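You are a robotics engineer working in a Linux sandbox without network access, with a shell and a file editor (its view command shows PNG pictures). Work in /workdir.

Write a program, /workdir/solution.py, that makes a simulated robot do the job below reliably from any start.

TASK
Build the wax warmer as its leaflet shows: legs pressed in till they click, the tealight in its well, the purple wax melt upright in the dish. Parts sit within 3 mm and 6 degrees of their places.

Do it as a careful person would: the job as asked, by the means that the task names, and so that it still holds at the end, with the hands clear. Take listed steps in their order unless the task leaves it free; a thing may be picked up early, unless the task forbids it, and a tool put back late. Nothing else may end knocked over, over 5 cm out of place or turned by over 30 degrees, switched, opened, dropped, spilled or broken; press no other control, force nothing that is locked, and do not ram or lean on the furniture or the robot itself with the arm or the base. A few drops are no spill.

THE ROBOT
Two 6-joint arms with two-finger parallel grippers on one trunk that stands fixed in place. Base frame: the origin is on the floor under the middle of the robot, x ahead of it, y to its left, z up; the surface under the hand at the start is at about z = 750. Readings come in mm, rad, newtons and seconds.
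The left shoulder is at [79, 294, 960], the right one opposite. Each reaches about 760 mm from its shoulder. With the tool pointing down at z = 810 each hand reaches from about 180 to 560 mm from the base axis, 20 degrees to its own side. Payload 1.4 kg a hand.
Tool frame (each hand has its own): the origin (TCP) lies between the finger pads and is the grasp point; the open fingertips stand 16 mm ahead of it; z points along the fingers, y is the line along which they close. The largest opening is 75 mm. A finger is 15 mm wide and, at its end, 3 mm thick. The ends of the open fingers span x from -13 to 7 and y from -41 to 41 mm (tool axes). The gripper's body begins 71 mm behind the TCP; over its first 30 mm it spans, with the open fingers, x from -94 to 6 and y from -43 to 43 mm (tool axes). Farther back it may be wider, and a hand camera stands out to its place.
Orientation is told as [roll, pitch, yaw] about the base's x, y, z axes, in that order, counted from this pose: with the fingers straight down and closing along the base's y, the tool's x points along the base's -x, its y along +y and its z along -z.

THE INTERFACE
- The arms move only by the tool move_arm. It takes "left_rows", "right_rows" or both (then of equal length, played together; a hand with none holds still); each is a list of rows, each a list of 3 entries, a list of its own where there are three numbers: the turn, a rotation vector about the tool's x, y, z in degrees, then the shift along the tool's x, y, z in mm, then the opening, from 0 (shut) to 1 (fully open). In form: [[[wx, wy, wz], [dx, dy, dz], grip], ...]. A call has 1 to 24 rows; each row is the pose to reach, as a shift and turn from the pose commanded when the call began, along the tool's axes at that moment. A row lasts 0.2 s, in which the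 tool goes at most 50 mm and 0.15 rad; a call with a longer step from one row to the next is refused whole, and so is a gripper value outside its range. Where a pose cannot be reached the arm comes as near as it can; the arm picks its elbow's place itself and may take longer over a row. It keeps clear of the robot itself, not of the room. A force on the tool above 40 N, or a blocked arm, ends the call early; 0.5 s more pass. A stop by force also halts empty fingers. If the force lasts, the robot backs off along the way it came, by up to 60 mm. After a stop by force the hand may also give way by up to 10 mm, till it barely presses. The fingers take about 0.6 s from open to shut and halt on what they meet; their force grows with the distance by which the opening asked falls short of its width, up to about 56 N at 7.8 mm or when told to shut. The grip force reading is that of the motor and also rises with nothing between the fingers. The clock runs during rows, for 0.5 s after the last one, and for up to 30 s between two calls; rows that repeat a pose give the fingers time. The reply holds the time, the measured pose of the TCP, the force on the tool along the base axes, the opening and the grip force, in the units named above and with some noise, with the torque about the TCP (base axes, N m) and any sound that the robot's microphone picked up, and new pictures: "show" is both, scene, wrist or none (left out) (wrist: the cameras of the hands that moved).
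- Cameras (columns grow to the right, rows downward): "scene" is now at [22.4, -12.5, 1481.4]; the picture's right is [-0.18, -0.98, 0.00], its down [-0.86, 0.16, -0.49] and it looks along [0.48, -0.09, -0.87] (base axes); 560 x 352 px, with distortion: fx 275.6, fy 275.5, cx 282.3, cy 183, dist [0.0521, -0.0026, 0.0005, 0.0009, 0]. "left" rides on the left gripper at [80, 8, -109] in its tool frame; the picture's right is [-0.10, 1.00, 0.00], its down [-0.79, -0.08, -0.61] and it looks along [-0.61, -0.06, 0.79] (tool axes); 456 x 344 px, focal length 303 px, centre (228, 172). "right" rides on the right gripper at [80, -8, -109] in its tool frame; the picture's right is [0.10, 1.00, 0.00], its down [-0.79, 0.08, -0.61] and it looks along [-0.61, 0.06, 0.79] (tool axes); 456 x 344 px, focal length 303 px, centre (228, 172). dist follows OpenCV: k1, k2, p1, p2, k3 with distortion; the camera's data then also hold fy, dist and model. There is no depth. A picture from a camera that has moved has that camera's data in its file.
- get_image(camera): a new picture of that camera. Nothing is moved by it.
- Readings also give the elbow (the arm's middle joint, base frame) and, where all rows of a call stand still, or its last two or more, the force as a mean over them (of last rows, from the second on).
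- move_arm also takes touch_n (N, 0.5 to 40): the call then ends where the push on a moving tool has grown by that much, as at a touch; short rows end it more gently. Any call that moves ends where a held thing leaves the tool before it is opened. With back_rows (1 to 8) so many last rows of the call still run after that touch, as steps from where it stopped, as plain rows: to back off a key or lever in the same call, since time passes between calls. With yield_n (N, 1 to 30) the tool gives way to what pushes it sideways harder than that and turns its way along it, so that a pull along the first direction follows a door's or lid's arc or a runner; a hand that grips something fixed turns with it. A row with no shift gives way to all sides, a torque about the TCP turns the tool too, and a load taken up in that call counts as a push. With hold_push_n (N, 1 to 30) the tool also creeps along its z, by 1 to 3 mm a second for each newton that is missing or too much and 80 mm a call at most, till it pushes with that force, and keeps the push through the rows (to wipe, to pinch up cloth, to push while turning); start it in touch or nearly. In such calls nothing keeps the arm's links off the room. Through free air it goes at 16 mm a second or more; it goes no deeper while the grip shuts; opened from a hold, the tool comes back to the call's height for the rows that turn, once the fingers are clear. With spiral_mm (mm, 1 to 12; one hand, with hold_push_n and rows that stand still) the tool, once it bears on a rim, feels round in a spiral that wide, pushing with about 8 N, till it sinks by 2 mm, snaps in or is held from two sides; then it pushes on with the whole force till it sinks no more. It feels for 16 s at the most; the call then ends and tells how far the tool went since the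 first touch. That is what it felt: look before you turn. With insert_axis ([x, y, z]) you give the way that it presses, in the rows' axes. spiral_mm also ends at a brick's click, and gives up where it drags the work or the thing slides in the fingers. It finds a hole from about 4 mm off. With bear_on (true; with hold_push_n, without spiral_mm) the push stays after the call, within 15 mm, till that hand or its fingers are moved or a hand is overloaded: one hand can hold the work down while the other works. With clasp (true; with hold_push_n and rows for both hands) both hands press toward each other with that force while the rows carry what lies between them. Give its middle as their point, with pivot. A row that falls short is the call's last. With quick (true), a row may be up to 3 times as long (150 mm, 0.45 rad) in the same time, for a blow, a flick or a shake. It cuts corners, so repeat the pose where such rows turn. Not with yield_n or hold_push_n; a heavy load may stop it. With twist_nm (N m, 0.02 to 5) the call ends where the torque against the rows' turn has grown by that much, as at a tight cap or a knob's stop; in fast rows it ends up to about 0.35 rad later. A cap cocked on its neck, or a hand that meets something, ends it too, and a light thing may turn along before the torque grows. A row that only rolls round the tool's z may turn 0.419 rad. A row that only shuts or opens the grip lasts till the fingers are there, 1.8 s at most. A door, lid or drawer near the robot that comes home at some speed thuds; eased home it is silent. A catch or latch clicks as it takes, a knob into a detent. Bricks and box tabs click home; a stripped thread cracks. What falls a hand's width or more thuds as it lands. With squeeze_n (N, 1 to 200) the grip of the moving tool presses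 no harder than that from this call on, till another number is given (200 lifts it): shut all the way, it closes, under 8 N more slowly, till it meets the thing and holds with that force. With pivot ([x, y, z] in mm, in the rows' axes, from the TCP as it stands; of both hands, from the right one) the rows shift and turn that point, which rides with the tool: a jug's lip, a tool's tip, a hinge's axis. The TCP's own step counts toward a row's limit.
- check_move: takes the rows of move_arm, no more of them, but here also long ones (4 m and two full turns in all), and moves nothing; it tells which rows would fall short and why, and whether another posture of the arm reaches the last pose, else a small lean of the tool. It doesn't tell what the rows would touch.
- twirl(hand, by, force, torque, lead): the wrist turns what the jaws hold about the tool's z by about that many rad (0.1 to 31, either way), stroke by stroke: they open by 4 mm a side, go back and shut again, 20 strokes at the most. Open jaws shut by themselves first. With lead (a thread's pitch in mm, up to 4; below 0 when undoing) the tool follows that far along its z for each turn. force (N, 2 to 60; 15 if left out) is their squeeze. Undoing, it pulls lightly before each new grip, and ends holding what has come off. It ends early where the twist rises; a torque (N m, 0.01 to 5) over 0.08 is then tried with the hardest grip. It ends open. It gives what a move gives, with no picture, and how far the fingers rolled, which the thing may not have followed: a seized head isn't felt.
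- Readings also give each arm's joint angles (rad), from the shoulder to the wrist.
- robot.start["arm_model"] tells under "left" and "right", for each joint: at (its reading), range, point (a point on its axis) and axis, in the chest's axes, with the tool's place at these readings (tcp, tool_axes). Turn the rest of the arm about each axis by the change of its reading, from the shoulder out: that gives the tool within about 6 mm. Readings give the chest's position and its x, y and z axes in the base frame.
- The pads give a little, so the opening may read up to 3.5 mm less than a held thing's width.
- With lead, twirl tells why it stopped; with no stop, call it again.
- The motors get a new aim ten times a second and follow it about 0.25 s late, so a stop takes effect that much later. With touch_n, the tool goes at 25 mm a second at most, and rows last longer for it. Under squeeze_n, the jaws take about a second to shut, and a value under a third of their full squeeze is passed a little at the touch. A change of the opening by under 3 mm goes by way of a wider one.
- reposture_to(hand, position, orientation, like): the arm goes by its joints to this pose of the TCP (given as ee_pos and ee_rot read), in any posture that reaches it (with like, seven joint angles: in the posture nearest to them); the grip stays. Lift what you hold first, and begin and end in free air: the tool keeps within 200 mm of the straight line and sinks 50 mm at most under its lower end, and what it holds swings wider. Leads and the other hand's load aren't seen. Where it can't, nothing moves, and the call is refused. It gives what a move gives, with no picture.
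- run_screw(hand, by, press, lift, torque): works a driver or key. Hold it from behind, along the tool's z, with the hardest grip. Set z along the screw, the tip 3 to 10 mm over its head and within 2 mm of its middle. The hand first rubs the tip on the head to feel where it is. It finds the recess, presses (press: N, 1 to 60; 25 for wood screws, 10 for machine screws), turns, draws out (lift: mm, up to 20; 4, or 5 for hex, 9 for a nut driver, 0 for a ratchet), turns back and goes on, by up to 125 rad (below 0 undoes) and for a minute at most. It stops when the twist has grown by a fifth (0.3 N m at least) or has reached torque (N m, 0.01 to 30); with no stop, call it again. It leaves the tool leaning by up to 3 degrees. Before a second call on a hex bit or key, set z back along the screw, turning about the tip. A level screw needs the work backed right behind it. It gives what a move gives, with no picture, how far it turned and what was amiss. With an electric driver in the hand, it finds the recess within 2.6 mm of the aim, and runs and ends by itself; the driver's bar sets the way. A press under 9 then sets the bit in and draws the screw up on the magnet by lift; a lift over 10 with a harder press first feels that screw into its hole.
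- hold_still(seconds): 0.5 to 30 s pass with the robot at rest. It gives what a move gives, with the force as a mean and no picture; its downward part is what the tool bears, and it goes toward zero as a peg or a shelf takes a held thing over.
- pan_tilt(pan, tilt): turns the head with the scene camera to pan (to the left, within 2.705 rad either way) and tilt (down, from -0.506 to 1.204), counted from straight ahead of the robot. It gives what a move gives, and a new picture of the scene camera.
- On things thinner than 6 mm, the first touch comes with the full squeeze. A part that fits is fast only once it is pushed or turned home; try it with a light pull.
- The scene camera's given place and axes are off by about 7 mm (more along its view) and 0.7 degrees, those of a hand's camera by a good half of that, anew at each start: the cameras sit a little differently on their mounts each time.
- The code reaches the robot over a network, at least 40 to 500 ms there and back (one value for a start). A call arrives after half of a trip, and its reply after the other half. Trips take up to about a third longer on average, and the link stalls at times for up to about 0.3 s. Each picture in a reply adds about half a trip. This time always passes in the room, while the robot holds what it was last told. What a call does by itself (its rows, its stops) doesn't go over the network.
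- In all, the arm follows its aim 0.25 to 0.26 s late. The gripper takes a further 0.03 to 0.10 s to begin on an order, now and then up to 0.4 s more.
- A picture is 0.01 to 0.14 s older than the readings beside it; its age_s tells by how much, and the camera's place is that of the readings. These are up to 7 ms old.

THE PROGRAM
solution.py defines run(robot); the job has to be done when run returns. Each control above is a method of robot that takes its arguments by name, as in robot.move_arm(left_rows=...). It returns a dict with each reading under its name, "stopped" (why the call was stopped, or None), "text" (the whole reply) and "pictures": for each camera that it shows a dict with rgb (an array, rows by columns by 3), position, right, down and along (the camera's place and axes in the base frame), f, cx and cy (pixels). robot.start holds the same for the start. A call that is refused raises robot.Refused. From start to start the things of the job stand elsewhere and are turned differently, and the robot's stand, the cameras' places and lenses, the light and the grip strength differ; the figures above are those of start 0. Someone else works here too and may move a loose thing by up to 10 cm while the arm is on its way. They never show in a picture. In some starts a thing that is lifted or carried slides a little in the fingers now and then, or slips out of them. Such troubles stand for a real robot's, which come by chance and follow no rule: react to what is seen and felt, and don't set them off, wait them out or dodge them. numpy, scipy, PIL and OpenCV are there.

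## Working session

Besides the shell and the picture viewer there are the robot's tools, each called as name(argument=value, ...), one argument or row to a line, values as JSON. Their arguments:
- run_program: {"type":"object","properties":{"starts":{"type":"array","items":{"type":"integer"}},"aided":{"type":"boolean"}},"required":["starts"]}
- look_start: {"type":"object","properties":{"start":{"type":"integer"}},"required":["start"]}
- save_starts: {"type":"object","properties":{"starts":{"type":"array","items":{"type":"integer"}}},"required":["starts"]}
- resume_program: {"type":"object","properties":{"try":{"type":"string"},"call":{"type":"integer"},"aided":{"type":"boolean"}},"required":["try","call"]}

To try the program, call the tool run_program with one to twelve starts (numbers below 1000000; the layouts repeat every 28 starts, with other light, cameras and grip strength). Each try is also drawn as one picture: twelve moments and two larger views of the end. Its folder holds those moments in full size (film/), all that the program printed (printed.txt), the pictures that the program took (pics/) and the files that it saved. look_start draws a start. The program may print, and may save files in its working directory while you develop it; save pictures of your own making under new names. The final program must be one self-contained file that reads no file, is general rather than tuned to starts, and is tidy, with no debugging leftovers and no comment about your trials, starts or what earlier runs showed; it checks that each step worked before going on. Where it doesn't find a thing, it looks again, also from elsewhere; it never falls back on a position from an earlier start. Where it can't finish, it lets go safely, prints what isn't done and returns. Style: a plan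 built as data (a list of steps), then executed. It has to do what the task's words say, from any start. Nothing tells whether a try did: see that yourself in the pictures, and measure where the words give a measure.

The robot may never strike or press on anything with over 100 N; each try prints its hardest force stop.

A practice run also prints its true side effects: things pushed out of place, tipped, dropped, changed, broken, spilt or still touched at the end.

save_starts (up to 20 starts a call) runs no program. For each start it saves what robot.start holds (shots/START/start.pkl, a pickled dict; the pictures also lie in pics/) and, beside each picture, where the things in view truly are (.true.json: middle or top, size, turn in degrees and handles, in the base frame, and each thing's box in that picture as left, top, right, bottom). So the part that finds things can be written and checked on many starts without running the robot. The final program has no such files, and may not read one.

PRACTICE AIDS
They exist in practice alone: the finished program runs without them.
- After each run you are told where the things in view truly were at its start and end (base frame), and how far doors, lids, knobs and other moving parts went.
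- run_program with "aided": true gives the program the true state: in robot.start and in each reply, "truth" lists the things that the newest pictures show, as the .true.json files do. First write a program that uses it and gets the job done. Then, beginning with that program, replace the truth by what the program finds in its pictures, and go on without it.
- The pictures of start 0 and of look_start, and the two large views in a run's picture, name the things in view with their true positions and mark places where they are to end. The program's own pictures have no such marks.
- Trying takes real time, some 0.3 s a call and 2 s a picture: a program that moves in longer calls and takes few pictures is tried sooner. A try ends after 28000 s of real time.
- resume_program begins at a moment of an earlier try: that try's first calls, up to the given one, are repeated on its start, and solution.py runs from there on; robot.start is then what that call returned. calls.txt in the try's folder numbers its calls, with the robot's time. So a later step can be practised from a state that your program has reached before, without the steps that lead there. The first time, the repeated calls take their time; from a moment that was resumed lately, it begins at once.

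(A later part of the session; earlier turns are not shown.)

```bash
cd /workdir && cat src/a_geometry.py src/b_shapes.py src/c_belief.py
```

```text
"""Build the wax warmer: tealight, three legs, ring, dish and melt on the base.

The arms are soft and their readings are some degrees off, so one Kalman filter holds the errors of
the arms and cameras together with the poses of all things, and every picture corrects it through
the outlines of the known shapes. One hand carries a part while the other watches from the side.
Lengths are in mm, angles in rad.
"""
from collections import namedtuple
from dataclasses import dataclass
from itertools import product

import cv2
import numpy as np

TABLE = 750.0
UP = np.array([0.0, 0.0, 1.0])
DEG = np.pi / 180


class Mishap(Exception):
    """A step did not go as it should."""


# ---------------------------------------------------------------- geometry

def unit(v):
    return v / np.maximum(np.linalg.norm(v, axis=-1, keepdims=True), 1e-9)


def wrap(angle, period=2 * np.pi):
    return (angle + period / 2) % period - period / 2


def rotation(vector):
    return cv2.Rodrigues(np.array(vector, float))[0]


def rotation_vector(R):
    axis = np.array([R[2, 1] - R[1, 2], R[0, 2] - R[2, 0], R[1, 0] - R[0, 1]])
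    return unit(axis) * np.arctan2(np.linalg.norm(axis), np.trace(R) - 1)


def rx(angle):
    return rotation([angle, 0, 0])


def ry(angle):
    return rotation([0, angle, 0])


def rz(angle):
    return rotation([0, 0, angle])


def frame(R=np.eye(3), position=(0, 0, 0)):
    T = np.eye(4)
    T[:3, :3], T[:3, 3] = R, position
    return T


def invert(T):
    return frame(T[:3, :3].T, -T[:3, :3].T @ T[:3, 3])


def apply(T, points):
    return np.asarray(points, float) @ T[:3, :3].T + T[:3, 3]


def raised(T, height):
    return frame(T[:3, :3], T[:3, 3] + height * UP)


def yaw_of(T):
    return np.arctan2(T[1, 0], T[0, 0])


def tilt_of(T):
    return np.arccos(np.clip(T[2, 2], -1, 1))


def adjoint(T):
    """Takes a small turn and shift in the axes of T to a twist about the origin."""
    R, p = T[:3, :3], T[:3, 3]
    return np.block([[R, np.zeros((3, 3))], [np.cross(p, R.T).T, R]])


# ---------------------------------------------------------------- shapes

# How the colour's shares change on crossing an edge inwards; ANY takes every change.
GREEN, PURPLE, WAX = (-1.5, 1.5, 0), (0.5, -1, 0.5), (0.5, 0.5, -1)
BRASS, WOOD, ANY = (0.5, 0.1, -0.6), (1.5, -0.9, -0.6), (0, 0, 0)
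DARK, LIGHT = (-0.4, -0.5, -0.1), (0.4, 0.5, 0.1)

# Limits of log(R/G), log(B/G) and log(G), each counted from the colour of the table.
COLOURS = {
    'table': ((-0.09, 0.08), (-0.14, 0.07), (-0.7, 0.35)),
    'green': ((-0.8, -0.22), (-0.2, 0.2), (-0.9, 0.6)),
    'black': ((-0.2, 0.1), (0.0, 0.4), (-2.6, -0.6)),
    'white': ((-0.13, 0.04), (0.08, 0.3), (-0.35, 0.9)),
    'purple': ((0.15, 1.2), (0.35, 1.8), (-1.6, 0.4)),
    'wax': ((-0.08, 0.3), (-1.4, -0.17), (0.05, 0.9)),
    'wood': ((0.1, 0.7), (-2.0, -0.16), (-1.0, 0.3)),
}

# trace(eye, pixels per mm) gives the points, tangents and inward directions of an edge.
# A keyed edge shows the spin; a faint one helps a fit but need not show.
Edge = namedtuple('Edge', 'trace tint faint keyed', defaults=[False, False])


def corner(eye, points, wall, face, part):
    """Of a sharp edge: what stands out as an 'outline', shows as a 'crease', or is the 'border' of its face."""
    sight = unit(eye - points)
    on_wall, on_face = (wall * sight).sum(1), sight @ face
    keep = {'outline': (on_wall * on_face < 0) & (abs(on_wall) > 0.08),
            'crease': (on_wall > 0.15) & (on_face > 0.1), 'border': on_face > 0.1}[part]
    inward = -wall - face if part == 'outline' else -wall
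    return points[keep], np.cross(wall, face)[keep], inward[keep]


def rim(radius, z, tint, part='outline', up=1, out=1, centre=(0, 0), faint=False):
    def trace(eye, scale):
        turn = np.linspace(0, 2 * np.pi, int(np.clip(1.8 * radius * scale, 14, 80)), endpoint=False)
        radial = np.stack([np.cos(turn), np.sin(turn), 0 * turn], 1)
        return corner(eye, radius * radial + [*centre, z], out * radial, up * UP, part)
    return Edge(trace, tint, faint, any(centre))


def flank(r0, z0, r1, z1, tint, faint=False):
    def trace(eye, scale):
        slope, away = (r1 - r0) / (z1 - z0), np.hypot(eye[0], eye[1])
        cosine = (r0 + slope * (eye[2] - z0)) / max(away, 1e-6)
        share = np.tile(np.linspace(0.12, 0.88, int((z1 - z0) * scale / 5) + 1), 2 * (abs(cosine) < 0.9))
        sides = np.repeat([1, -1], len(share) // 2)
        turn = np.arctan2(eye[1], eye[0]) + sides * np.arccos(np.clip(cosine, -1, 1))
        radial = np.stack([np.cos(turn), np.sin(turn), 0 * turn], 1)
        along = slope * radial + UP
        return r0 * radial + z0 * UP + (z1 - z0) * share[:, None] * along, along, -radial
    return Edge(trace, tint, faint)


def line(a, b, inward, tint, ledge=False):
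    a, b = np.array(a, float), np.array(b, float)

    def trace(eye, scale):
        count = int(np.clip(np.linalg.norm(b - a) * scale / 4, 3, 20))
        points = a + np.linspace(0.12, 0.88, count)[:, None] * (b - a)
        inwards = np.tile(np.array(inward, float), (count, 1))
        if ledge:
            return corner(eye, points, -inwards, UP, 'outline')
        return points, np.tile(b - a, (count, 1)), inwards
    return Edge(trace, tint)


def tubes(*parts):
    """Distance from a stack of tubes, each given as (inner radius, outer radius, bottom, top)."""
    def distance(p):
        r, z = np.hypot(p[..., 0], p[..., 1]), p[..., 2]
        gaps = [(np.maximum(r - outer, (inner or -99) - r), np.maximum(low - z, z - high))
                for inner, outer, low, high in parts]
        return np.min([np.where((a > 0) & (b > 0), np.hypot(a, b), np.maximum(a, b)) for a, b in gaps], 0)
    return distance


def box(half_x, half_y, height):
    return lambda p: np.max(abs(p - [0, 0, height / 2]) - [half_x, half_y, height / 2], -1)


def easel(p):
    return np.max([abs(p[..., 1]) - 210, (abs(p[..., 0]) - 100 + p[..., 2] * 0.36) * 0.94, p[..., 2] - 267], 0)


def disc(outer, inner=0):
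    return lambda x, y: (np.hypot(x, y) < outer) & (np.hypot(x, y) >= inner)


def strip(x0, x1, half_y):
    return lambda x, y: (x > x0) & (x < x1) & (abs(y) < half_y)


# A thing seen from above: its colour, the patch that has it, the patch's height, the headings to try,
# and how far back the table shows round it.
Mark = namedtuple('Mark', 'colour patch height headings back', defaults=[(0,), np.inf])
# Width between the fingers, opening on the way, heights of the fingertips, distance from the axis, force.
Grip = namedtuple('Grip', 'width opening tips offset squeeze')


@dataclass(eq=False)
class Shape:
    name: str
    radius: float
    height: float
    distance: object
    edges: list
    mark: Mark = None
    grip: Grip = None
    rests: tuple = ()              # tilt in degrees and height of the middle, for each way to lie on the table

    @property
    def keyed(self):
        return any(edge.keyed for edge in self.edges)

    def lying(self, heading, tilt, middle):
        R = rz(heading) @ ry(tilt * DEG)
        return frame(R, middle - R @ UP * self.height / 2)


HOLES = [(41 * np.cos(a * DEG), 41 * np.sin(a * DEG)) for a in (90, 210, 330)]

BASE = Shape('base', 55, 22, tubes((0, 55, 0, 17), (21, 55, 0, 21.5)),
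             [rim(55, 22, GREEN), rim(55, 22, LIGHT, 'crease'), flank(55, 2, 55, 20, GREEN),
              rim(19.1, 18.35, LIGHT, faint=True)] + [rim(3.95, 21.7, DARK, 'border', centre=hole) for hole in HOLES],
             Mark('green', disc(54), 13))
TEALIGHT = Shape('tealight', 19, 16, tubes((0, 18.8, 0, 15.8)),
                 [rim(17.4, 16.3, WAX, 'border'), rim(19, 0, ANY, up=-1, faint=True), flank(19, 1, 19, 15, ANY, True)],
                 Mark('wax', disc(16), 16), Grip(38, 66, (7,), 0, 14), ((0, 8), (90, 19), (180, 8)))
LEG = Shape('leg', 6, 98, tubes((0, 5.6, 11, 86), (0, 3.8, 0, 11), (0, 2, 86, 97)),
            [flank(5.7, 12, 5.7, 85, BRASS), rim(5.7, 11, BRASS, up=-1), rim(5.7, 85.9, ANY),
             flank(2.3, 89, 2.3, 94, ANY), flank(3.8, 1, 3.8, 8, BRASS), rim(3.5, 0, BRASS, up=-1)],
            Mark('wood', strip(-42, 42, 5), 6, np.arange(-90, 90, 6) * DEG), Grip(12, 40, (44, 60), 0, 200), ((90, 5.7),))
RING = Shape('ring', 51, 8, tubes((24.5, 50.6, 0, 7.7)),
             [rim(50.55, 8, DARK), rim(24.55, 8, DARK, out=-1), rim(50.55, 8, LIGHT, 'crease', faint=True),
              rim(50.55, 0, DARK, up=-1, faint=True), rim(24.55, 0, DARK, up=-1, out=-1, faint=True)]
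             + [rim(3.4, 7.8, ANY, 'border', centre=hole) for hole in HOLES],
             Mark('black', disc(50, 26), 18), Grip(27, 48, (1,), 37.2, 40), ((0, 4),))
DISH = Shape('dish', 29, 26, tubes((26.2, 28.8, 14, 25.8), (22.5, 25, 8, 14), (0, 19, 0, 3)),
             [rim(29, 26, ANY, 'border'), rim(26, 26, LIGHT, out=-1), rim(29, 14, ANY, up=-1, faint=True),
              rim(17.8, 3.4, ANY, faint=True), flank(29, 14, 29, 26, ANY, True)],
             Mark('white', disc(27), 18), Grip(58, 75, (14.5,), 0, 18), ((0, 13), (80, 27), (180, 13)))
MELT = Shape('melt', 15, 24, tubes((0, 11, 0, 12), (0, 12.6, 12, 23.8)),
             [rim(14.5, 24, PURPLE), rim(14.5, 24, ANY, 'crease', faint=True), rim(11, 0, PURPLE, up=-1),
              flank(11, 0, 14.5, 24, PURPLE)],
             Mark('purple', disc(14), 15), Grip(29.5, 56, (14,), 0, 12), ((0, 12), (82, 12.6), (180, 12)))
BLOCK = Shape('leg block', 80, 22, box(28, 75, 22),
              [line((28 * s, -75, 22), (28 * s, 75, 22), (-s, 0, 0), WOOD, True) for s in (1, -1)]
              + [line((-28, 75 * s, 22), (28, 75 * s, 22), (0, -s, 0), WOOD, True) for s in (1, -1)],
              Mark('wood', strip(-32, 32, 75), 12, np.arange(-90, 90, 7.5) * DEG))
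REST = Shape('ring rest', 59, 14, tubes((0, 56, 0, 13.5)), [])
LEAFLET = Shape('leaflet', 232, 265, easel,
                [line((-97, -210, 4), (-97, 210, 4), (0.36, 0, 1), (-0.3, 0, 1))]
                + [line((-96, 210 * s, 4), (-30, 210 * s, 187), (0, -s, 0), (-0.3, 0, 1)) for s in (1, -1)],
                Mark('white', strip(-97, -60, 210), 0, np.arange(-20, 21, 4) * DEG, -60))


def finger_edges(width):
    """The outline of both fingers as the hand's own camera sees it, in tool axes."""
    edges = []
    for s in (1, -1):
        y = s * width / 2
        edges += [line((-8.3, y, 16), (-35.7, y, -24), (1, 0, 0), DARK),
                  line((6.25, y, 16), (-8.3, y, 16), (0, 0, -1), DARK),
                  line((6.25, y + s * 1.6, 16), (6.25, y + s * 6.25, -10), (0, -s, 0), DARK),
                  line((6.25, y + s * 8.2, -16), (6.25, y + s * 14.95, -32), (0, -s, 0), DARK)]
    return edges


def finger_thickness(z):
    return np.interp(z, (-62, -32, -16, -10, 16), (30, 15, 8.3, 6.3, 2.5))


def gripper_distance(p, width):
    """Distance of points in tool axes from the fingers and the gripper's body."""
    x, y, z = p[..., 0], abs(p[..., 1]) - width / 2, p[..., 2]
    finger = np.max([x - 6.3, 0.8 * (0.75 * (z - 16) - 8.3 - x), -y, y - finger_thickness(z), z - 16, -62 - z], 0)
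    body, camera = box(50, 45, 140)(p - [-44, 0, -202]), box(50, 22, 24)(p - [56, 0, -128])
    return np.min([finger, body, camera], 0)


def gripper_spheres(width):
    """Centres (tool axes) and radii of spheres that fill the gripper, and which are fingertips."""
    spheres = []
    for z, s in product((13.5, 5, -5, -17, -31, -47), (1, -1)):
        half, back = finger_thickness(z) / 2, -8.3 - 0.85 * (16 - z)
        for x in np.linspace(back + half, 6.3 - half, 3 if z > 0 else 5):
            spheres.append((x, s * (width / 2 + half), z, half + 1))
    spheres += [(x, y, z, 20) for x, y, z in product((-75, -44, -13), (-27, 0, 27), (-80, -110))]
    spheres += [(-44, 0, -138, 38), (25, 0, -112, 14), (45, 0, -112, 14), (65, 0, -112, 16), (88, 0, -116, 28)]
    spheres = np.array(spheres, float)
    return spheres[:, :3], spheres[:, 3], spheres[:, 2] > -20


# ---------------------------------------------------------------- what is believed about arms and things

class Belief:
    """Mean and covariance of all errors."""
    SIZE = 144

    def __init__(self):
        self.mean, self.cov, self.used = np.zeros(self.SIZE), np.zeros((self.SIZE, self.SIZE)), 0

    def add(self, sigma, mean=0.0):
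        at = slice(self.used, self.used + len(sigma))
        self.used = at.stop
        self.reset(at, sigma, mean)
        return at

    def reset(self, at, sigma, mean=0.0):
        self.fade(at, 0.0, sigma)
        self.mean[at] = mean

    def fade(self, at, keep, sigma):
        """Keep only a share of what is known about some errors."""
        self.mean[at] *= keep
        self.cov[at] *= keep
        self.cov[:, at] *= keep
        self.cov[at, at] += (1 - keep ** 2) * np.diag(np.square(sigma))


class Body:
    """A frame that rides on another one, or stands in the room, with six errors: turn, then shift."""

    def __init__(self, belief, shape=None, parent=None, local=None, sigma=np.zeros(6)):
        self.belief, self.shape, self.parent, self.local = belief, shape, parent, local
        self.at, self.lost = belief.add(sigma), local is None

    @property
    def known(self):
        return not self.lost and (self.parent is None or self.parent.known)

    def save(self):
        return self.parent, self.local, self.lost, self.belief.mean.copy(), self.belief.cov.copy()

    def restore(self, saved):
        self.parent, self.local, self.lost = saved[:3]
        self.belief.mean, self.belief.cov = saved[3].copy(), saved[4].copy()

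    def put(self, parent, local, sigma):
        self.parent, self.local, self.lost = parent, local, False
        self.belief.reset(self.at, sigma)

    def relative(self):
        error = self.belief.mean[self.at]
        return self.local @ frame(rotation(error[:3]), error[3:])

    def pose(self):
        return self.relative() if self.parent is None else self.parent.pose() @ self.relative()

    def middle(self):
        return apply(self.pose(), UP * self.shape.height / 2)

    def jacobian(self):
        J = np.zeros((6, Belief.SIZE)) if self.parent is None else self.parent.jacobian()
        J[:, self.at] += adjoint(self.pose())
        return J

    def attach(self, parent):
        """From now on ride on another frame, from the same pose."""
        T, J, belief = self.pose(), self.jacobian(), self.belief
        change = np.eye(Belief.SIZE)
        change[self.at] = adjoint(invert(T)) @ (J if parent is None else J - parent.jacobian())
        belief.cov = change @ belief.cov @ change.T
        belief.mean[self.at] = 0
        self.parent, self.local = parent, T if parent is None else invert(parent.pose()) @ T

    def loosen(self, sigma, axes=None):
        """Allow for an unknown turn and shift in the given axes, else in the body's own."""
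        A = np.eye(6) if axes is None else adjoint(invert(self.pose()) @ axes)
        self.belief.cov[self.at, self.at] += A @ np.diag(np.square(sigma)) @ A.T

    def nudge(self, shift):
        self.belief.mean[self.at][3:] += shift

    def spin_known(self):
        return not self.shape.keyed or self.belief.cov[self.at, self.at][2, 2] < (8 * DEG) ** 2

    def edges(self):
        return [edge for edge in self.shape.edges if self.spin_known() or not edge.keyed]

    def distance(self, points):
        return self.shape.distance(apply(invert(self.pose()), points))
```

```bash
cd /workdir && cat src/d_arm.py src/f_plan.py
```

```text
# ---------------------------------------------------------------- the arms

TOOL_DOWN = np.diag([-1.0, 1.0, -1.0])
WRIST_TO_TCP = np.array([44, 0, 166.3])
LOWEST = np.array([-2.58, -0.45, 0.24, -1.535, 0.035, -2.059])
HIGHEST = np.array([2.58, 2.059, 3.054, 1.535, 3.106, 2.059])
STIFFNESS = np.array([80, 80, 80, 10, 10, 10.0])                   # N m per rad
FRICTION = np.array([3.5, 7, 6, 5, 4, 4]) / 1000                   # lag behind the command
DRIFT = np.array([2.5, 2.5, 2.5, 3.5, 3.5, 3.5]) / 1000            # error that changes with the posture
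FULL_OPENING = 75.0


class Arm:
    """Kinematics, errors and motion of one arm. As a frame it is the tool."""
    known = True

    def __init__(self, link, side, belief):
        self.link, self.side, self.belief = link, side, belief
        self.sign = 1 if side == 'left' else -1
        self.shoulder = np.array([60, 300 * self.sign, 960.0])
        self.park = np.array([-1.05, -0.1, 1.6, 1.35, np.pi / 2, 0])
        self.offset = belief.add(np.array([18, 18, 18, 30, 30, 35]) / 1000)
        self.sag = belief.add(np.array([0, 0.7, 0.7, 4, 5, 0]) / 1000, np.array([0, 1, 0.5, 7, 10, 0]) / 1000)
        self.slack = belief.add(np.full(6, 0.001), np.array([-0.002, 0, 0, 0, 0, 0]))
        self.drift = belief.add(DRIFT)
        self.reading = self.command = self.read()
        self.way, self.push, self.load = np.zeros((3, 6))
        self.grip, self.held = 1.0, None
        self.take_reading()
        self.camera = Body(belief, None, self, invert(self.forward(self.reading)) @ camera_pose(
            link.robot.start['pictures'][side]), [0.006, 0.006, 0.006, 3, 3.5, 5])

    # kinematics

    def chain(self, q):
        """A point on each joint's axis, the axes, and the pose of the tool."""
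        s = self.sign
        swing = rz(-s * q[0])
        upper = swing @ ry(q[1])
        fore = upper @ ry(q[2] - np.pi / 2)
        wrist = fore @ ry(q[3] - np.pi / 2)
        palm = wrist @ rx(s * (q[4] - np.pi / 2))
        R = palm @ rz(s * q[5]) @ TOOL_DOWN
        points = np.cumsum([self.shoulder, swing @ [20, 0, 0], upper @ [0, 0, 264], fore @ [245, 0, 60],
                            wrist @ [0, 0, -74], np.zeros(3)], 0)
        axes = np.array([-s * UP, swing[:, 1], swing[:, 1], swing[:, 1], s * wrist[:, 0], s * palm[:, 2]])
        return points, axes, frame(R, points[-1] + R @ WRIST_TO_TCP)

    def forward(self, q):
        return self.chain(q)[2]

    def inverse(self, T, margin=0.0):
        """Joint angles for a pose of the tool, or None where it is out of reach."""
        w = apply(T, -WRIST_TO_TCP) - self.shoulder
        swing = np.arctan2(w[1], w[0])
        M = rz(-swing) @ T[:3, :3] @ TOOL_DOWN
        pitch = np.arctan2(M[0, 2], M[2, 2])
        out, up = np.hypot(w[0], w[1]) - 20 + 74 * np.sin(pitch), w[2] + 74 * np.cos(pitch)
        upper, fore = 264, np.hypot(245, 60)
        cosine = (out ** 2 + up ** 2 - upper ** 2 - fore ** 2) / (2 * upper * fore)
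        if abs(cosine) > 1:
            return None
        bend = np.arccos(cosine)
        lift = np.arctan2(out, up) - np.arctan2(fore * np.sin(bend), upper + fore * cosine)
        elbow = bend + np.arctan2(60, 245)
        q = np.array([-self.sign * swing, lift, elbow, pitch - lift - elbow + np.pi,
                      np.pi / 2 - self.sign * np.arcsin(np.clip(M[1, 2], -1, 1)),
                      self.sign * np.arctan2(M[1, 0], M[1, 1])])
        return q if (q > LOWEST + margin).all() and (q < HIGHEST - margin).all() else None

    def reach(self, T):
        q = self.inverse(T)
        if q is None:
            raise Mishap(f'the {self.side} hand cannot reach that far')
        return q

    def heading_to(self, point):
        return np.arctan2(*(point - self.shoulder)[1::-1])

    def weight_torque(self, q):
        points, axes, T = self.chain(q)
        centres = np.array([*(points[1:4] + points[2:5]) / 2, points[4], points[4] + T[:3, :3] @ [5, 0, 70]])
        weights = np.outer([1.47, 0.98, 0.47, 0.4, 0.75], -9.81 * UP)
        return np.array([axes[j] @ np.cross(centres - points[j], weights)[max(j - 1, 0):].sum(0) / 1000
                         for j in range(6)])

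    # where the hand truly is

    def read(self):
        """The joint angles as read, refined by the finer reading of the tool's place."""
        q = np.delete(np.array(self.link.reply[f'{self.side}_joint angles'], float), 2)
        points, axes, T = self.chain(q)
        J = np.cross(axes, T[:3, 3] - points).T
        return q + J.T @ np.linalg.solve(J @ J.T + 200 ** 2 * np.eye(3), self.link.reply[f'{self.side}_ee_pos'] - T[:3, 3])

    def take_reading(self):
        before, self.reading = self.reading, self.read()
        self.width = self.link.reply[f'{self.side}_gripper_width']
        self.torque = self.weight_torque(self.reading) + self.load
        self.belief.fade(self.drift, np.exp(-np.linalg.norm(self.reading - before) / 0.8 - 0.005), DRIFT)

    def error(self, torque, way):
        mean = self.belief.mean
        return mean[self.offset] + mean[self.sag] * torque + mean[self.slack] * way + mean[self.drift]

    def joints(self):
        return self.reading + self.error(self.torque, self.way)

    def pose(self):
        return self.forward(self.joints())

    def jacobian(self):
        points, axes, _ = self.chain(self.joints())
        twists, J = np.vstack([axes.T, np.cross(points, axes).T]), np.zeros((6, Belief.SIZE))
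        for at, factor in ((self.offset, 1), (self.sag, self.torque), (self.slack, self.way), (self.drift, 1)):
            J[:, at] = twists * factor
        return J

    def holds(self):
        return self.width > self.held.shape.grip.width - 7 and not self.held.lost

    def edges(self):
        return finger_edges(self.width)

    def distance(self, points):
        return gripper_distance(apply(invert(self.pose()), points), self.width)

    def spheres(self, q, width):
        """Centres and radii of spheres that fill the arm, and which are fingertips."""
        points, _, T = self.chain(q)
        centres, radii, tips = gripper_spheres(width)
        links = np.vstack([np.linspace(points[i], points[i + 1], n) for i, n in ((1, 4), (2, 7), (3, 3))])
        return (np.vstack([apply(T, centres), links]), np.r_[radii, np.full(len(links), 38)],
                np.r_[tips, np.zeros(len(links), bool)])

    # motion

    def send(self, commands, blocking=False, **options):
        """Play joint commands as rows of move_arm."""
        for first in range(0, len(commands), 24):
            batch, origin = commands[first:first + 24], invert(self.forward(self.command))
            steps = [origin @ self.forward(q) for q in batch]
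            rows = [[(rotation_vector(T[:3, :3]) / DEG).tolist(), T[:3, 3].tolist(), self.grip] for T in steps]
            reply = self.link.call('move_arm', **{f'{self.side}_rows': rows}, **options)
            self.command = batch[-1]
            if reply['stopped'] or 'out of reach' in reply['text']:
                self.command, self.load = self.reading + self.push, np.zeros(6)
                self.take_reading()
                if not (blocking and 'blocked' in reply['text']):
                    raise Mishap(f'the {self.side} arm was {reply["stopped"] or "out of reach"}')
                return

    def paced(self, commands, step, ease=True):
        """Rows through joint commands, none of them longer than `step`."""
        corners = np.array([self.command, *commands])
        fine = np.vstack([np.linspace(a, b, 8, endpoint=False) for a, b in zip(corners, corners[1:])] + [corners[-1]])
        poses = [self.forward(q) for q in fine]
        moves = [invert(a) @ b for a, b in zip(poses, poses[1:])]
        length = np.cumsum([0] + [max(np.linalg.norm(T[:3, 3]), 330 * np.linalg.norm(rotation_vector(T[:3, :3])), 1e-6)
                                  for T in moves])
        share = np.linspace(0, 1, int(length[-1] / step * (1.35 if ease else 1)) + 2)[1:]
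        if ease:
            share = share - 0.35 * np.sin(2 * np.pi * share) / (2 * np.pi)
        return list(np.array([np.interp(share * length[-1], length, joint) for joint in fine.T]).T)

    def follow(self, path, step=38.0):
        """Move through true joint angles, making up for friction and for the errors of the readings."""
        commands, way, before = [], self.way, self.joints()
        for q in path:
            way = np.where(abs(q - before) > 0.004, np.sign(q - before), way)
            push = self.push + FRICTION * (way - self.way)
            commands.append(np.clip(q - self.error(self.weight_torque(q), way) + push, LOWEST, HIGHEST))
            before = q
        rows = self.paced(commands, step)
        self.way, self.push = way, push
        self.send(rows)

    def shortfall(self):
        return np.linalg.norm((self.forward(self.reading + self.push) - self.forward(self.command))[:3, 3])

    def fly(self, path, step=38.0):
        """Move through free air, where any shortfall is the arm's own."""
        self.follow(path, step)
        lag = np.clip(self.command - self.reading, -0.012, 0.012)
        self.push = (lag + FRICTION * self.way) / 2
        if self.shortfall() > 7:
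            self.command = self.reading + self.push

    def feel(self, path, step):
        """Move close to things, which the hand is not to meet."""
        self.follow(path, step)
        if self.shortfall() > 14:
            raise Mishap(f'the {self.side} hand met something')
        self.push = np.clip(self.command - self.reading, -0.03, 0.03)

    def line(self, T):
        """Joint angles along the straight line from here to a pose of the tool."""
        start = self.pose()
        turn, shift = rotation_vector(start[:3, :3].T @ T[:3, :3]), T[:3, 3] - start[:3, 3]
        shares = np.linspace(0, 1, int(np.linalg.norm(shift) / 20) + 2)[1:]
        return [self.reach(frame(start[:3, :3] @ rotation(turn * s), start[:3, 3] + shift * s)) for s in shares]

    def settle(self, T, point=np.zeros(3), within=0.6):
        """Come down onto a pose, again if need be: the joints stop alike only after like strokes."""
        q = self.reach(T)
        back = self.reach(raised(T, 7)) - q
        back = np.where(abs(back) > 0.008, back, 0.008 * np.where(abs(back) > 0.001, np.sign(back), 1))
        for _ in range(4):
            self.feel([q + back, q], 10.0)
            miss = apply(self.pose(), point) - apply(T, point)
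            if np.linalg.norm(miss * [1, 1, 0.4]) < within:
                return

    def press(self, T, point, force):
        """Hold the tool at T and push a point of it straight down, by setting each joint off as its spring needs."""
        q = self.reach(T)
        points, axes, _ = self.chain(q)
        self.load = (axes * np.cross(apply(T, point) - points, force * UP)).sum(1) / 1000
        command = q - self.error(self.weight_torque(q) + self.load, self.way) + self.push - self.load / STIFFNESS
        rows = self.paced([np.clip(command, LOWEST, HIGHEST)], 45.0 if force > 12 else 12.0, ease=False)
        self.send(rows, blocking=True)

    def set_opening(self, width, **options):
        self.grip = min(width / FULL_OPENING, 1.0)
        self.send([self.command] * 2, **options)


class Link:
    """The robot, with the arms kept up to date on every reply."""

    def __init__(self, robot, belief):
        self.robot, self.reply, self.clicks = robot, robot.start, 0
        self.arms = [Arm(self, side, belief) for side in ('left', 'right')]

    def call(self, control, **arguments):
        try:
            reply = getattr(self.robot, control)(**arguments)
        except self.robot.Refused as refusal:
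            raise Mishap(f'{control} was refused: {refusal}') from refusal
        self.clicks += any(sound in reply.get('heard', '') for sound in ('snap', 'click'))
        if 'left_joint angles' in reply:
            self.reply = reply
            for arm in self.arms:
                arm.take_reading()
                if arm.held and f'({arm.side} hand): the held thing left' in reply['text']:
                    arm.held.lost = True
        return reply


# ---------------------------------------------------------------- choosing poses and ways

ANCHOR = np.array([0, 0, 10.0])                      # the point of the tool that goes on a part's axis
TIP_CORNERS = np.array([[6.3, 0, 16], [-8.3, 0, 16]])
STRETCHED = 0.95                                     # below this the elbow follows small moves poorly
SPINS = np.array([frame(rz(spin * DEG)) for spin in range(0, 360, 10)])


def heading_of(T):
    return np.arctan2(-T[0, 1], T[1, 1])


def hold_poses(grip):
    """Poses of the tool in the axes of a part that it grips, by kind and by spin; and the pitch of each kind."""
    poses, pitches = [], []
    for pitch, tips, side in product(np.arange(-175, 181, 5), grip.tips, (1, -1) if grip.offset else (1,)):
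        R = ry(pitch * DEG) @ TOOL_DOWN
        height = tips - ((TIP_CORNERS - ANCHOR) @ R[2]).min() if abs(pitch) <= 65 else tips + 5
        poses.append(frame(R, [0, side * grip.offset, height] - R @ ANCHOR))
        pitches.append(pitch)
    return SPINS @ np.array(poses)[:, None], np.array(pitches)


def opening_for(shape, T):
    return shape.grip.opening if tilt_of(T) < 0.8 else min(shape.grip.width + 16, FULL_OPENING)


def above(arm, T, height):
    """Joint angles with the tool that much higher, leaning forward where it must."""
    heading = arm.heading_to(T[:3, 3])
    for lean in np.arange(0, 50, 4) * DEG:
        R = rz(heading) @ ry(-lean) @ rz(-heading) @ T[:3, :3]
        q = arm.inverse(frame(R, T[:3, 3] + height * UP), 0.05)
        if q is not None and q[2] > STRETCHED - 0.2:
            return q
    return None


def tucked(arm, q):
    return np.r_[q[0], arm.park[1:]]


def strain(q):
    """How awkward a posture is."""
    margin = min((q - LOWEST).min(), (HIGHEST - q).min())
    return 12 * abs(q[4] - np.pi / 2) + 5 * abs(q[5]) + 150 * max(0.2 - margin, 0) + 400 * max(STRETCHED - q[2], 0)


class Room:
    """What one arm has to keep clear of, as believed now."""

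    def __init__(self, arm, other, things, leaflet):
        self.arm, self.other = arm, other.spheres(other.joints(), other.width)[:2]
        self.things = [(thing, invert(thing.pose())) for thing in things if thing is not arm.held]
        self.leaflet = leaflet.pose()[:3, 3] if leaflet.known else np.array([2000.0, 0, TABLE])
        self.load = np.zeros((0, 3))
        if arm.held:
            shape, turns = arm.held.shape, np.arange(10) * 2 * np.pi / 10
            self.load = apply(arm.held.relative(), [(shape.radius * np.cos(a), shape.radius * np.sin(a), z)
                                                    for a in turns for z in np.linspace(0, shape.height, 3)])

    def gaps(self, centres, radii, but=None):
        """For each sphere, its gap to the nearest thing other than `but`."""
        p = centres - self.leaflet
        table, wall = p[:, 2], 97 - p[:, 0]
        next_table = np.minimum(np.maximum(720 - p[:, 1], p[:, 2] - 130), easel(p - [-95, 985, 0]))
        other = (np.linalg.norm(centres[:, None] - self.other[0], axis=2) - self.other[1]).min(1) - 33
        things = [thing.shape.distance(apply(T, centres)) for thing, T in self.things if thing is not but]
        return np.min([table, wall, next_table, other, *things], 0) - radii

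    def clearance(self, q, width):
        """The least gap of the arm and its load to anything."""
        centres, radii, _ = self.arm.spheres(q, width)
        load = apply(self.arm.forward(q), self.load)
        return self.gaps(np.vstack([centres, load]), np.r_[radii, np.zeros(len(load))]).min()

    def grip_gaps(self, q, width, part):
        """The least gaps of the arm and of its fingertips to anything but the part that they are at."""
        centres, radii, tips = self.arm.spheres(q, width)
        gaps = self.gaps(centres, radii, part)
        return gaps[~tips].min(), gaps[tips].min()

    def route(self, goal):
        """The shortest of some ways to a posture that keeps clear of everything."""
        arm, start, width = self.arm, self.arm.joints(), max(self.arm.width, 10)
        ends = [(arm.forward(q)[:3, 3], self.clearance(q, width)) for q in (start, goal)]
        checked = {}

        def exits(q):
            lifts = [lift for lift in (above(arm, arm.forward(q), h) for h in (50, 110, 170)) if lift is not None]
            return [[]] + [[lift] for lift in lifts] + [[tucked(arm, q)]] + [[lift, tucked(arm, q)] for lift in lifts[1:2]]

        def spare(a, b):
            key = a.tobytes() + b.tobytes()
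            if key not in checked:
                checked[key] = min(self.clearance(q, width) - min(30, *(
                    gap - 3 + 0.25 * np.linalg.norm(arm.forward(q)[:3, 3] - end) for end, gap in ends))
                    for q in np.linspace(a, b, int(abs(b - a).max() / 0.05) + 2))
            return checked[key]

        routes = [[start, *out, *back[::-1], goal] for out, back in product(exits(start), exits(goal))]
        routes.sort(key=lambda route: np.linalg.norm(np.diff(route, axis=0) * [2, 2, 2, 1, 1, 0.5], axis=1).sum())
        best = (-np.inf, None)
        for route in routes:
            least = min(spare(a, b) for a, b in zip(route, route[1:]))
            if least > best[0]:
                best = (least, route)
            if least >= 0:
                break
        if best[0] < -15:
            raise Mishap(f'the {arm.side} arm has no free way')
        return best[1][1:]

    def hold_costs(self, part, hands, width, slack):
        """What speaks against each of some poses of the hand at a part. The tips may lack `slack` of room."""
        costs = np.full(hands.shape[:-2], np.inf)
        for index in zip(*np.nonzero((hands[..., 2, 2] < -0.41) & (abs(hands[..., 2, 1]) < 0.38))):
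            hand = hands[index]
            q = self.arm.inverse(hand, 0.07)
            if q is None or q[2] < STRETCHED - 0.3 or self.arm.inverse(raised(hand, 35), 0.04) is None:
                continue
            gap, tip_gap = self.grip_gaps(q, width, part)
            if gap < 2 or tip_gap < -slack:
                continue
            for height in (35, 85):
                lifted = above(self.arm, hand, height)
                gap = -1 if lifted is None else min(gap, *self.grip_gaps(lifted, width, part))
            if gap > 2:
                costs[index] = strain(q) + 600 / min(gap, 25) + 100 * abs(hand[2, 1]) + 4 * max(8 - tip_gap, 0)
        return costs

    def vantage(self, target, heading, pitch, distance, solids, must_see):
        """A free posture near the wished one from which the hand's camera sees a point."""
        arm, mount = self.arm, self.arm.camera.relative()
        spot = lambda reach: apply(mount, unit(np.array([0, -0.23, 1])) * reach)
        choices = []
        for turn, tilt, further in product(np.arange(-90, 91, 10), (-20, -10, 0, 10, 20), (0, 40, 90, 150)):
            R = rz(heading + turn * DEG) @ ry(pitch + tilt * DEG) @ TOOL_DOWN
            T = frame(R, target - R @ spot(distance + further))
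            q = arm.inverse(T, 0.08)
            if q is not None:
                choices.append((0.5 * abs(turn) + 0.8 * abs(tilt) + 0.25 * further + strain(q), q, T))
        best = (np.inf, None)
        for cost, q, T in sorted(choices, key=lambda choice: choice[0]):
            if cost < best[0]:
                gap = self.clearance(q, FULL_OPENING)
                if gap > 18:
                    cost += 1.5 * max(40 - gap, 0)
                    if len(must_see):
                        cost += 70 * hidden(apply(T, mount[:3, 3]), np.array(must_see), solids).mean()
                    best = min(best, (cost, q), key=lambda choice: choice[0])
        return best[1]
```

```bash
cd /workdir && cat src/e_vision.py; cat dbg.sh; ls runs
```

```text
# ---------------------------------------------------------------- seeing

Outline = namedtuple('Outline', 'pixels normals tints sure curves motion')
RAY_STEPS = np.r_[np.arange(2.5, 30, 2.5), np.arange(30, 330, 4.0)]


def camera_pose(data):
    U, _, V = np.linalg.svd(np.array([data['right'], data['down'], data['along']], float).T)
    return frame(U @ V, data['position'])


def sample(image, pixels):
    flat = (pixels.reshape(len(pixels), -1, 2) - 0.5).astype(np.float32)
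    values = cv2.remap(image, flat, None, cv2.INTER_CUBIC, borderMode=cv2.BORDER_REPLICATE)
    return values.reshape(pixels.shape[:-1] + image.shape[2:])


def response(change, level, tints):
    """How well colour changes across edges agree with the expected ones, whatever the light."""
    change = 140 * change / (level + 25)
    signed = (change * tints[:, None]).sum(-1)
    return np.where(tints.any(1)[:, None], signed, np.linalg.norm(change, axis=-1) / 1.7)


def hidden(eye, points, solids, owner=None):
    """Which points have something between them and the eye."""
    rays = points[:, None] + RAY_STEPS[:, None] * unit(eye - points)[:, None]
    rays = np.where(RAY_STEPS[:, None] < np.linalg.norm(eye - points, axis=1)[:, None, None] - 35, rays, 1e4)
    blocked = np.zeros(len(points), bool)
    for solid in solids:
        if isinstance(solid, Arm):
            blocked |= (solid.distance(rays) < 1.5).any(1)
        elif solid.distance(rays[::4, ::4]).min() < 40:
            blocked |= (solid.distance(rays) < (-0.3 if solid is owner else 0.3)).any(1)
    return blocked


class Picture:
    """One picture, and the fitting of shapes to it."""

    def __init__(self, data, camera, solids):
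        self.camera, self.belief, self.solids = camera, camera.belief, solids
        self.focal, self.centre = data['f'], np.array([data['cx'], data['cy']], float)
        rgb = np.ascontiguousarray(data['rgb'])
        if 'dist' in data:
            K = np.array([[data['f'], 0, data['cx']], [0, data.get('fy', data['f']), data['cy']], [0, 0, 1]])
            square = np.array([[data['f'], 0, data['cx']], [0, data['f'], data['cy']], [0, 0, 1]])
            rgb = cv2.undistort(rgb, K, np.array(data['dist'], float), None, square)
        self.image = rgb.astype(np.float32)
        self.blurred = cv2.GaussianBlur(self.image, (0, 0), 1.3)
        self.size = np.array(rgb.shape[1::-1])
        self.random = np.random.default_rng(0)
        self.table_colour = None

    def project(self, points):
        """Pixels of points in the room, and whether they lie in the picture."""
        X = apply(invert(self.camera.pose()), points)
        pixels = self.focal * X[..., :2] / np.maximum(X[..., 2:], 1) + self.centre
        return pixels, (X[..., 2] > 40) & ((pixels > 4) & (pixels < self.size - 4)).all(-1)

    # outlines

    def outline(self, body, edges=None, spin=0.0, solids=None):
        """The visible edge points of a body, and how a twist of the body would move them."""
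        T, camera = body.pose() @ frame(rz(spin)), self.camera.pose()
        eye, edges = apply(invert(T), camera[:3, 3]), edges or body.edges()
        traces = [edge.trace(eye, self.focal / np.linalg.norm(eye)) for edge in edges]
        curves = np.repeat(np.arange(len(edges)), [len(trace[0]) for trace in traces])
        points, tangents, inward = (np.vstack(part) for part in zip(*traces))
        points = apply(T, points)
        pixels, keep = self.project(points)
        keep &= points[:, 2] > TABLE + 2.5
        if keep.any() and not isinstance(body, Arm):
            keep[keep] = ~hidden(camera[:3, 3], points[keep], self.solids if solids is None else solids, body)
        points, pixels, curves = points[keep], pixels[keep], curves[keep]
        depth = (points - camera[:3, 3]) @ camera[:3, 2]
        slopes = (self.focal * camera[:3, :2].T - (pixels - self.centre)[:, :, None] * camera[:3, 2])
        slopes /= depth[:, None, None]
        along, inside = (np.einsum('nij,nj->ni', slopes, v[keep] @ T[:3, :3].T) for v in (tangents, inward))
        normals = unit(along[:, ::-1] * [1, -1])
        normals *= np.sign((normals * inside).sum(1, keepdims=True))
        motion = np.concatenate([np.cross(points[:, None], slopes), slopes], 2)
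        tints, sure = np.array([edge.tint for edge in edges], float), np.array([not edge.faint for edge in edges])
        return Outline(pixels, normals, tints[curves], sure[curves], curves, motion)

    def agreement(self, outline, shifts):
        """For each of some ways to shift the edge points, how much of the outline the picture shows there."""
        at, across = outline.pixels[:, None] + shifts, 2 * outline.normals[:, None]
        inside, outside = sample(self.blurred, at + across), sample(self.blurred, at - across)
        strength = np.maximum(response(inside - outside, (inside + outside) / 2, outline.tints), 0)
        return np.average(strength / (strength + 14), 0, 0.3 + outline.sure)

    def best_shift(self, outline, spread):
        """Search the poses that the belief allows for the one which the picture shows."""
        values, vectors = np.linalg.eigh(spread)
        moves = outline.motion @ (vectors * np.sqrt(np.maximum(values, 0)))
        sway, best, scale = np.sqrt(np.square(moves).sum((1, 2)).mean()), np.zeros(6), 1.5
        while sway * scale > 2:
            trials = best + scale * self.random.standard_normal((int(np.clip(5 * (sway * scale) ** 2, 200, 4000)), 6))
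            trials[0] = best
            score = self.agreement(outline, (moves @ trials.T).transpose(0, 2, 1)) - 0.002 * np.square(trials).sum(1)
            best, scale = trials[score.argmax()], scale / 3.5
        return moves @ best

    def find_edges(self, outline, pixels, reach):
        """Distance from each point to the edge nearest along its normal, and whether there is one."""
        steps = np.arange(-reach - 1.5, reach + 1.6, 0.5)
        normals = outline.normals[:, None]
        at = pixels[:, None] + steps[:, None] * normals
        profile = sum(sample(self.image, at + side * normals[..., ::-1] * [1, -1]) for side in (-0.8, 0, 0.8)) / 3
        slope = response(profile[:, 4:] - profile[:, :-4], profile.mean(1, keepdims=True), outline.tints)
        steps = steps[3:-3]
        before, here, after = slope[:, :-2], slope[:, 1:-1], slope[:, 2:]
        peaks = np.where((here >= after) & (here > before), here * np.exp(-0.5 * (steps / reach) ** 2), 0)
        best = np.arange(len(peaks)), peaks.argmax(1)
        bend = np.minimum(before[best] - 2 * here[best] + after[best], -1e-6)
        return steps[best[1]] + np.clip(0.25 * (before[best] - after[best]) / bend, -0.25, 0.25), peaks[best] > 6

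    def fit(self, body, search=True):
        """Correct the belief by a body's outline, if that fits.

        Returns how much speaks for it: less than 0 if it does not fit, 0 if too little of it is in view.
        """
        belief, outline = self.belief, self.outline(body)
        if outline.sure.sum() < 9:
            return 0.0
        prior, J = belief.mean.copy(), body.jacobian() - self.camera.jacobian()
        spread = J @ belief.cov @ J.T
        shift = self.best_shift(outline, spread) if search else 0 * outline.pixels
        for reach in (4, 2.5, 2):
            offsets, found = self.find_edges(outline, outline.pixels + shift, reach)
            H = np.einsum('ni,nij->nj', outline.normals, outline.motion)
            measured = offsets + (shift * outline.normals).sum(1) + H @ J @ (belief.mean - prior)
            same = outline.curves[:, None] == np.unique(outline.curves)
            trust = found * np.minimum(1, 16 / (same @ same.sum(0))) / 0.45 ** 2
            misses = offsets
            for scale in (reach / 2, reach / 3, reach / 4):
                weights = trust / (1 + (misses / scale) ** 2) ** 2
                shared = weights[:, None] * same          # each curve may be off as a whole by a part of a pixel
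                W = np.diag(weights) - shared / (shared.sum(0) + 1 / 0.35 ** 2) @ shared.T
                gain = np.linalg.solve(np.eye(6) + H.T @ W @ H @ spread, H.T @ W)
                pull = gain @ measured
                misses = measured - H @ spread @ pull
            belief.mean = prior + belief.cov @ J.T @ pull
            if reach > 2:
                outline = self.outline(body)
                shift = 0 * outline.pixels
                if outline.sure.sum() < 9:
                    belief.mean = prior
                    return 0.0
        merit = outline.sure / np.sqrt(same @ same.sum(0)) @ ((found & (abs(misses) < 1.1)) - 0.55)
        if merit <= 0 or pull @ spread @ pull > 30:
            belief.mean = prior
            return np.clip(merit, -2, -0.5)
        cov = belief.cov - belief.cov @ J.T @ gain @ H @ J @ belief.cov
        belief.cov = (cov + cov.T) / 2
        return merit

    def fit_spin(self, body):
        """Turn a thing with three holes until they lie where the picture has them."""
        holes, spins = [edge for edge in body.shape.edges if edge.keyed], np.arange(-60, 60, 2) * DEG
        scores = np.zeros(len(spins))
        for i, spin in enumerate(spins):
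            outline = self.outline(body, holes, spin, [s for s in self.solids if isinstance(s, Arm)])
            if len(outline.pixels) >= 16:
                scores[i] = self.agreement(outline, np.zeros((1, 1, 2)))[0]
        best = scores.argmax()
        rival = scores[abs(wrap(spins - spins[best], 120 * DEG)) > 14 * DEG].max()
        if scores[best] > 0.3 and scores[best] > 1.4 * rival:
            body.attach(body.parent)
            body.local = body.local @ frame(rz(spins[best]))
            turn = np.eye(Belief.SIZE)
            turn[body.at, body.at] = adjoint(frame(rz(-spins[best])))
            self.belief.cov = turn @ self.belief.cov @ turn.T
            self.belief.reset(slice(body.at.start + 2, body.at.start + 3), [3 * DEG])
            self.fit(body)

    def track(self, body, search=True):
        fits = self.fit(body, search) > 0
        if fits and not body.spin_known():
            self.fit_spin(body)
        return fits

    # searching the table

    def colours(self, points):
        """log(R/G), log(B/G) and log(G) at points in the room; not a number where they are out of view."""
        pixels, inside = self.project(points)
        r, g, b = np.moveaxis(np.log(np.maximum(sample(self.image, pixels), 0) + 6), -1, 0)
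        return np.where(inside[..., None], np.stack([r - g, b - g, g], -1), np.nan)

    def covered(self, bodies, points):
        """Which points lie behind some of the given bodies."""
        cover = np.zeros(self.image.shape[:2], np.float32)
        for body in bodies:
            across, up = np.linspace(-1, 1, 61) * (body.shape.radius + 3), np.linspace(0, body.shape.height, 12)
            grid = np.stack(np.meshgrid(across, across, up), -1)
            corners = self.project(apply(body.pose(), grid[body.shape.distance(grid) < 4]))[0]
            cv2.fillConvexPoly(cover, cv2.convexHull(np.int32(np.clip(corners, -2000, 2000))), 1.0)
        return sample(cover, self.project(points)[0]) > 0.3

    def search(self, mark, wall, alike=(), alone=True):
        """Where before the wall a coloured patch fits best, and how well, from 0 to 1.

        Known things of `alike` colour are left out; a patch that is `alone` has bare table round it.
        """
        cell = 3.0
        x, y = np.meshgrid(np.arange(100, 850, cell), np.arange(-800, 650, cell), indexing='ij')
        points = np.stack([x, y, np.full(x.shape, TABLE + mark.height)], -1)
        colours = self.colours(points)
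        if self.table_colour is None:
            middle = colours[(abs(x - 450) < 190) & (abs(y + 30) < 300) & (colours[..., 2] > 4.4)]
            self.table_colour = np.median(middle, 0) if len(middle) > 500 else np.array([0.06, -0.2, 5.1])
        colours = np.nan_to_num(colours - self.table_colour, nan=9.0)

        def share(name):
            low, high = np.array(COLOURS[name]).T
            inside = np.minimum(colours - low, high - colours) / [0.04, 0.05, 0.2]
            return np.clip(inside.min(-1) + 0.5, 0, 1).astype(np.float32)

        own, table = share(mark.colour), share('table')
        covered = self.covered(alike, points)
        own[covered | (x > wall + 30)] = 0
        table[covered] = 0.5
        best = (0.0, None)
        grid = np.stack(np.meshgrid(*[np.arange(-85, 86) * cell] * 2, [0], indexing='ij'), -1)[:, :, 0]
        for heading in mark.headings:
            u, v, _ = np.moveaxis(grid @ rz(heading), -1, 0)
            patch = mark.patch(u, v)
            gap = cv2.distanceTransform(np.uint8(~patch), cv2.DIST_L2, 5) * cell
            around = (gap > 8) & (gap < 22) & (u < mark.back)
            window = np.ix_(*[abs(grid[..., i]).max(1 - i) <= abs(grid[gap < 22, i]).max() for i in (0, 1)])

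            def mean(values, kernel):
                return cv2.filter2D(values, -1, np.float32(kernel[window] / kernel.sum()))

            score = mean(own, patch) * (1 - mean(own, around))
            if alone:
                score *= np.minimum(mean(table, around) / 0.35, 1)
            at = np.unravel_index(score.argmax(), score.shape)
            if score[at] > best[0]:
                best = (score[at], frame(rz(heading), (x[at], y[at], TABLE)))
        return best


def weigh(pictures, body, guesses):
    """Keep that guess about a body which the pictures bear out best, and return how much speaks for it.

    `guesses` changes the belief for one guess after the other, and yields a head start for each.
    """
    before, best = body.save(), (-np.inf, 0.0, None)
    for favour in guesses:
        merit = sum(picture.fit(body) for picture in pictures)
        if merit + favour > best[0]:
            best = (merit + favour, merit, body.save())
        body.restore(before)
    if best[1] > 0:
        body.restore(best[2])
    return best[1]


def shifts(body):
    """Guesses that a body is where it is believed, or has shifted a little in the fingers or on its support."""
    yield 1.0
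    if isinstance(body.parent, Arm):
        for slide in np.arange(0, 0.4 * body.shape.height, 7):
            body.nudge(-slide * UP)
            body.loosen([0.02, 0.12, 0.03, 4, 0.5, 4], body.parent.pose())
            yield 0.0
    else:
        turns = body.shape.keyed or body.shape is BLOCK or tilt_of(body.pose()) > 0.5
        sigma = [0.1, 0.1, 0, 4, 4, 4] if body.parent else [0, 0, 0.2 * turns, 10, 10, 0]
        body.loosen(sigma, frame(position=body.middle()))
        yield 0.0


#!/bin/bash
# dbg.sh run [from-pattern] : compact log
f=$(ls -d /workdir/runs/$1* | tail -1)/dbg.txt
grep -v "^  File\|^    [a-z~^_]*[ =(]\|^    *[~^]\|\['taken'\]" $f | sed -n "/${2:-.}/,\$p" | sed 's/  */ /g' | cut -c1-${3:-170}
002_start1
004_start0
005_start0
005_start2
006_start0
006_start14
006_start2
006_start8
007_start14
008_start14
009_start0
010_start29
010_start31
010_start33
010_start34
010_start37
010_start39
010_start40
010_start44
010_start45
011_start0
012_start0
013_start0
014_start0
015_start0
016_start0
017_start0
018_start0
019_start1
019_start2
019_start4
019_start5
020_start1
020_start2
020_start4
020_start5
021_start4
021_start5
```

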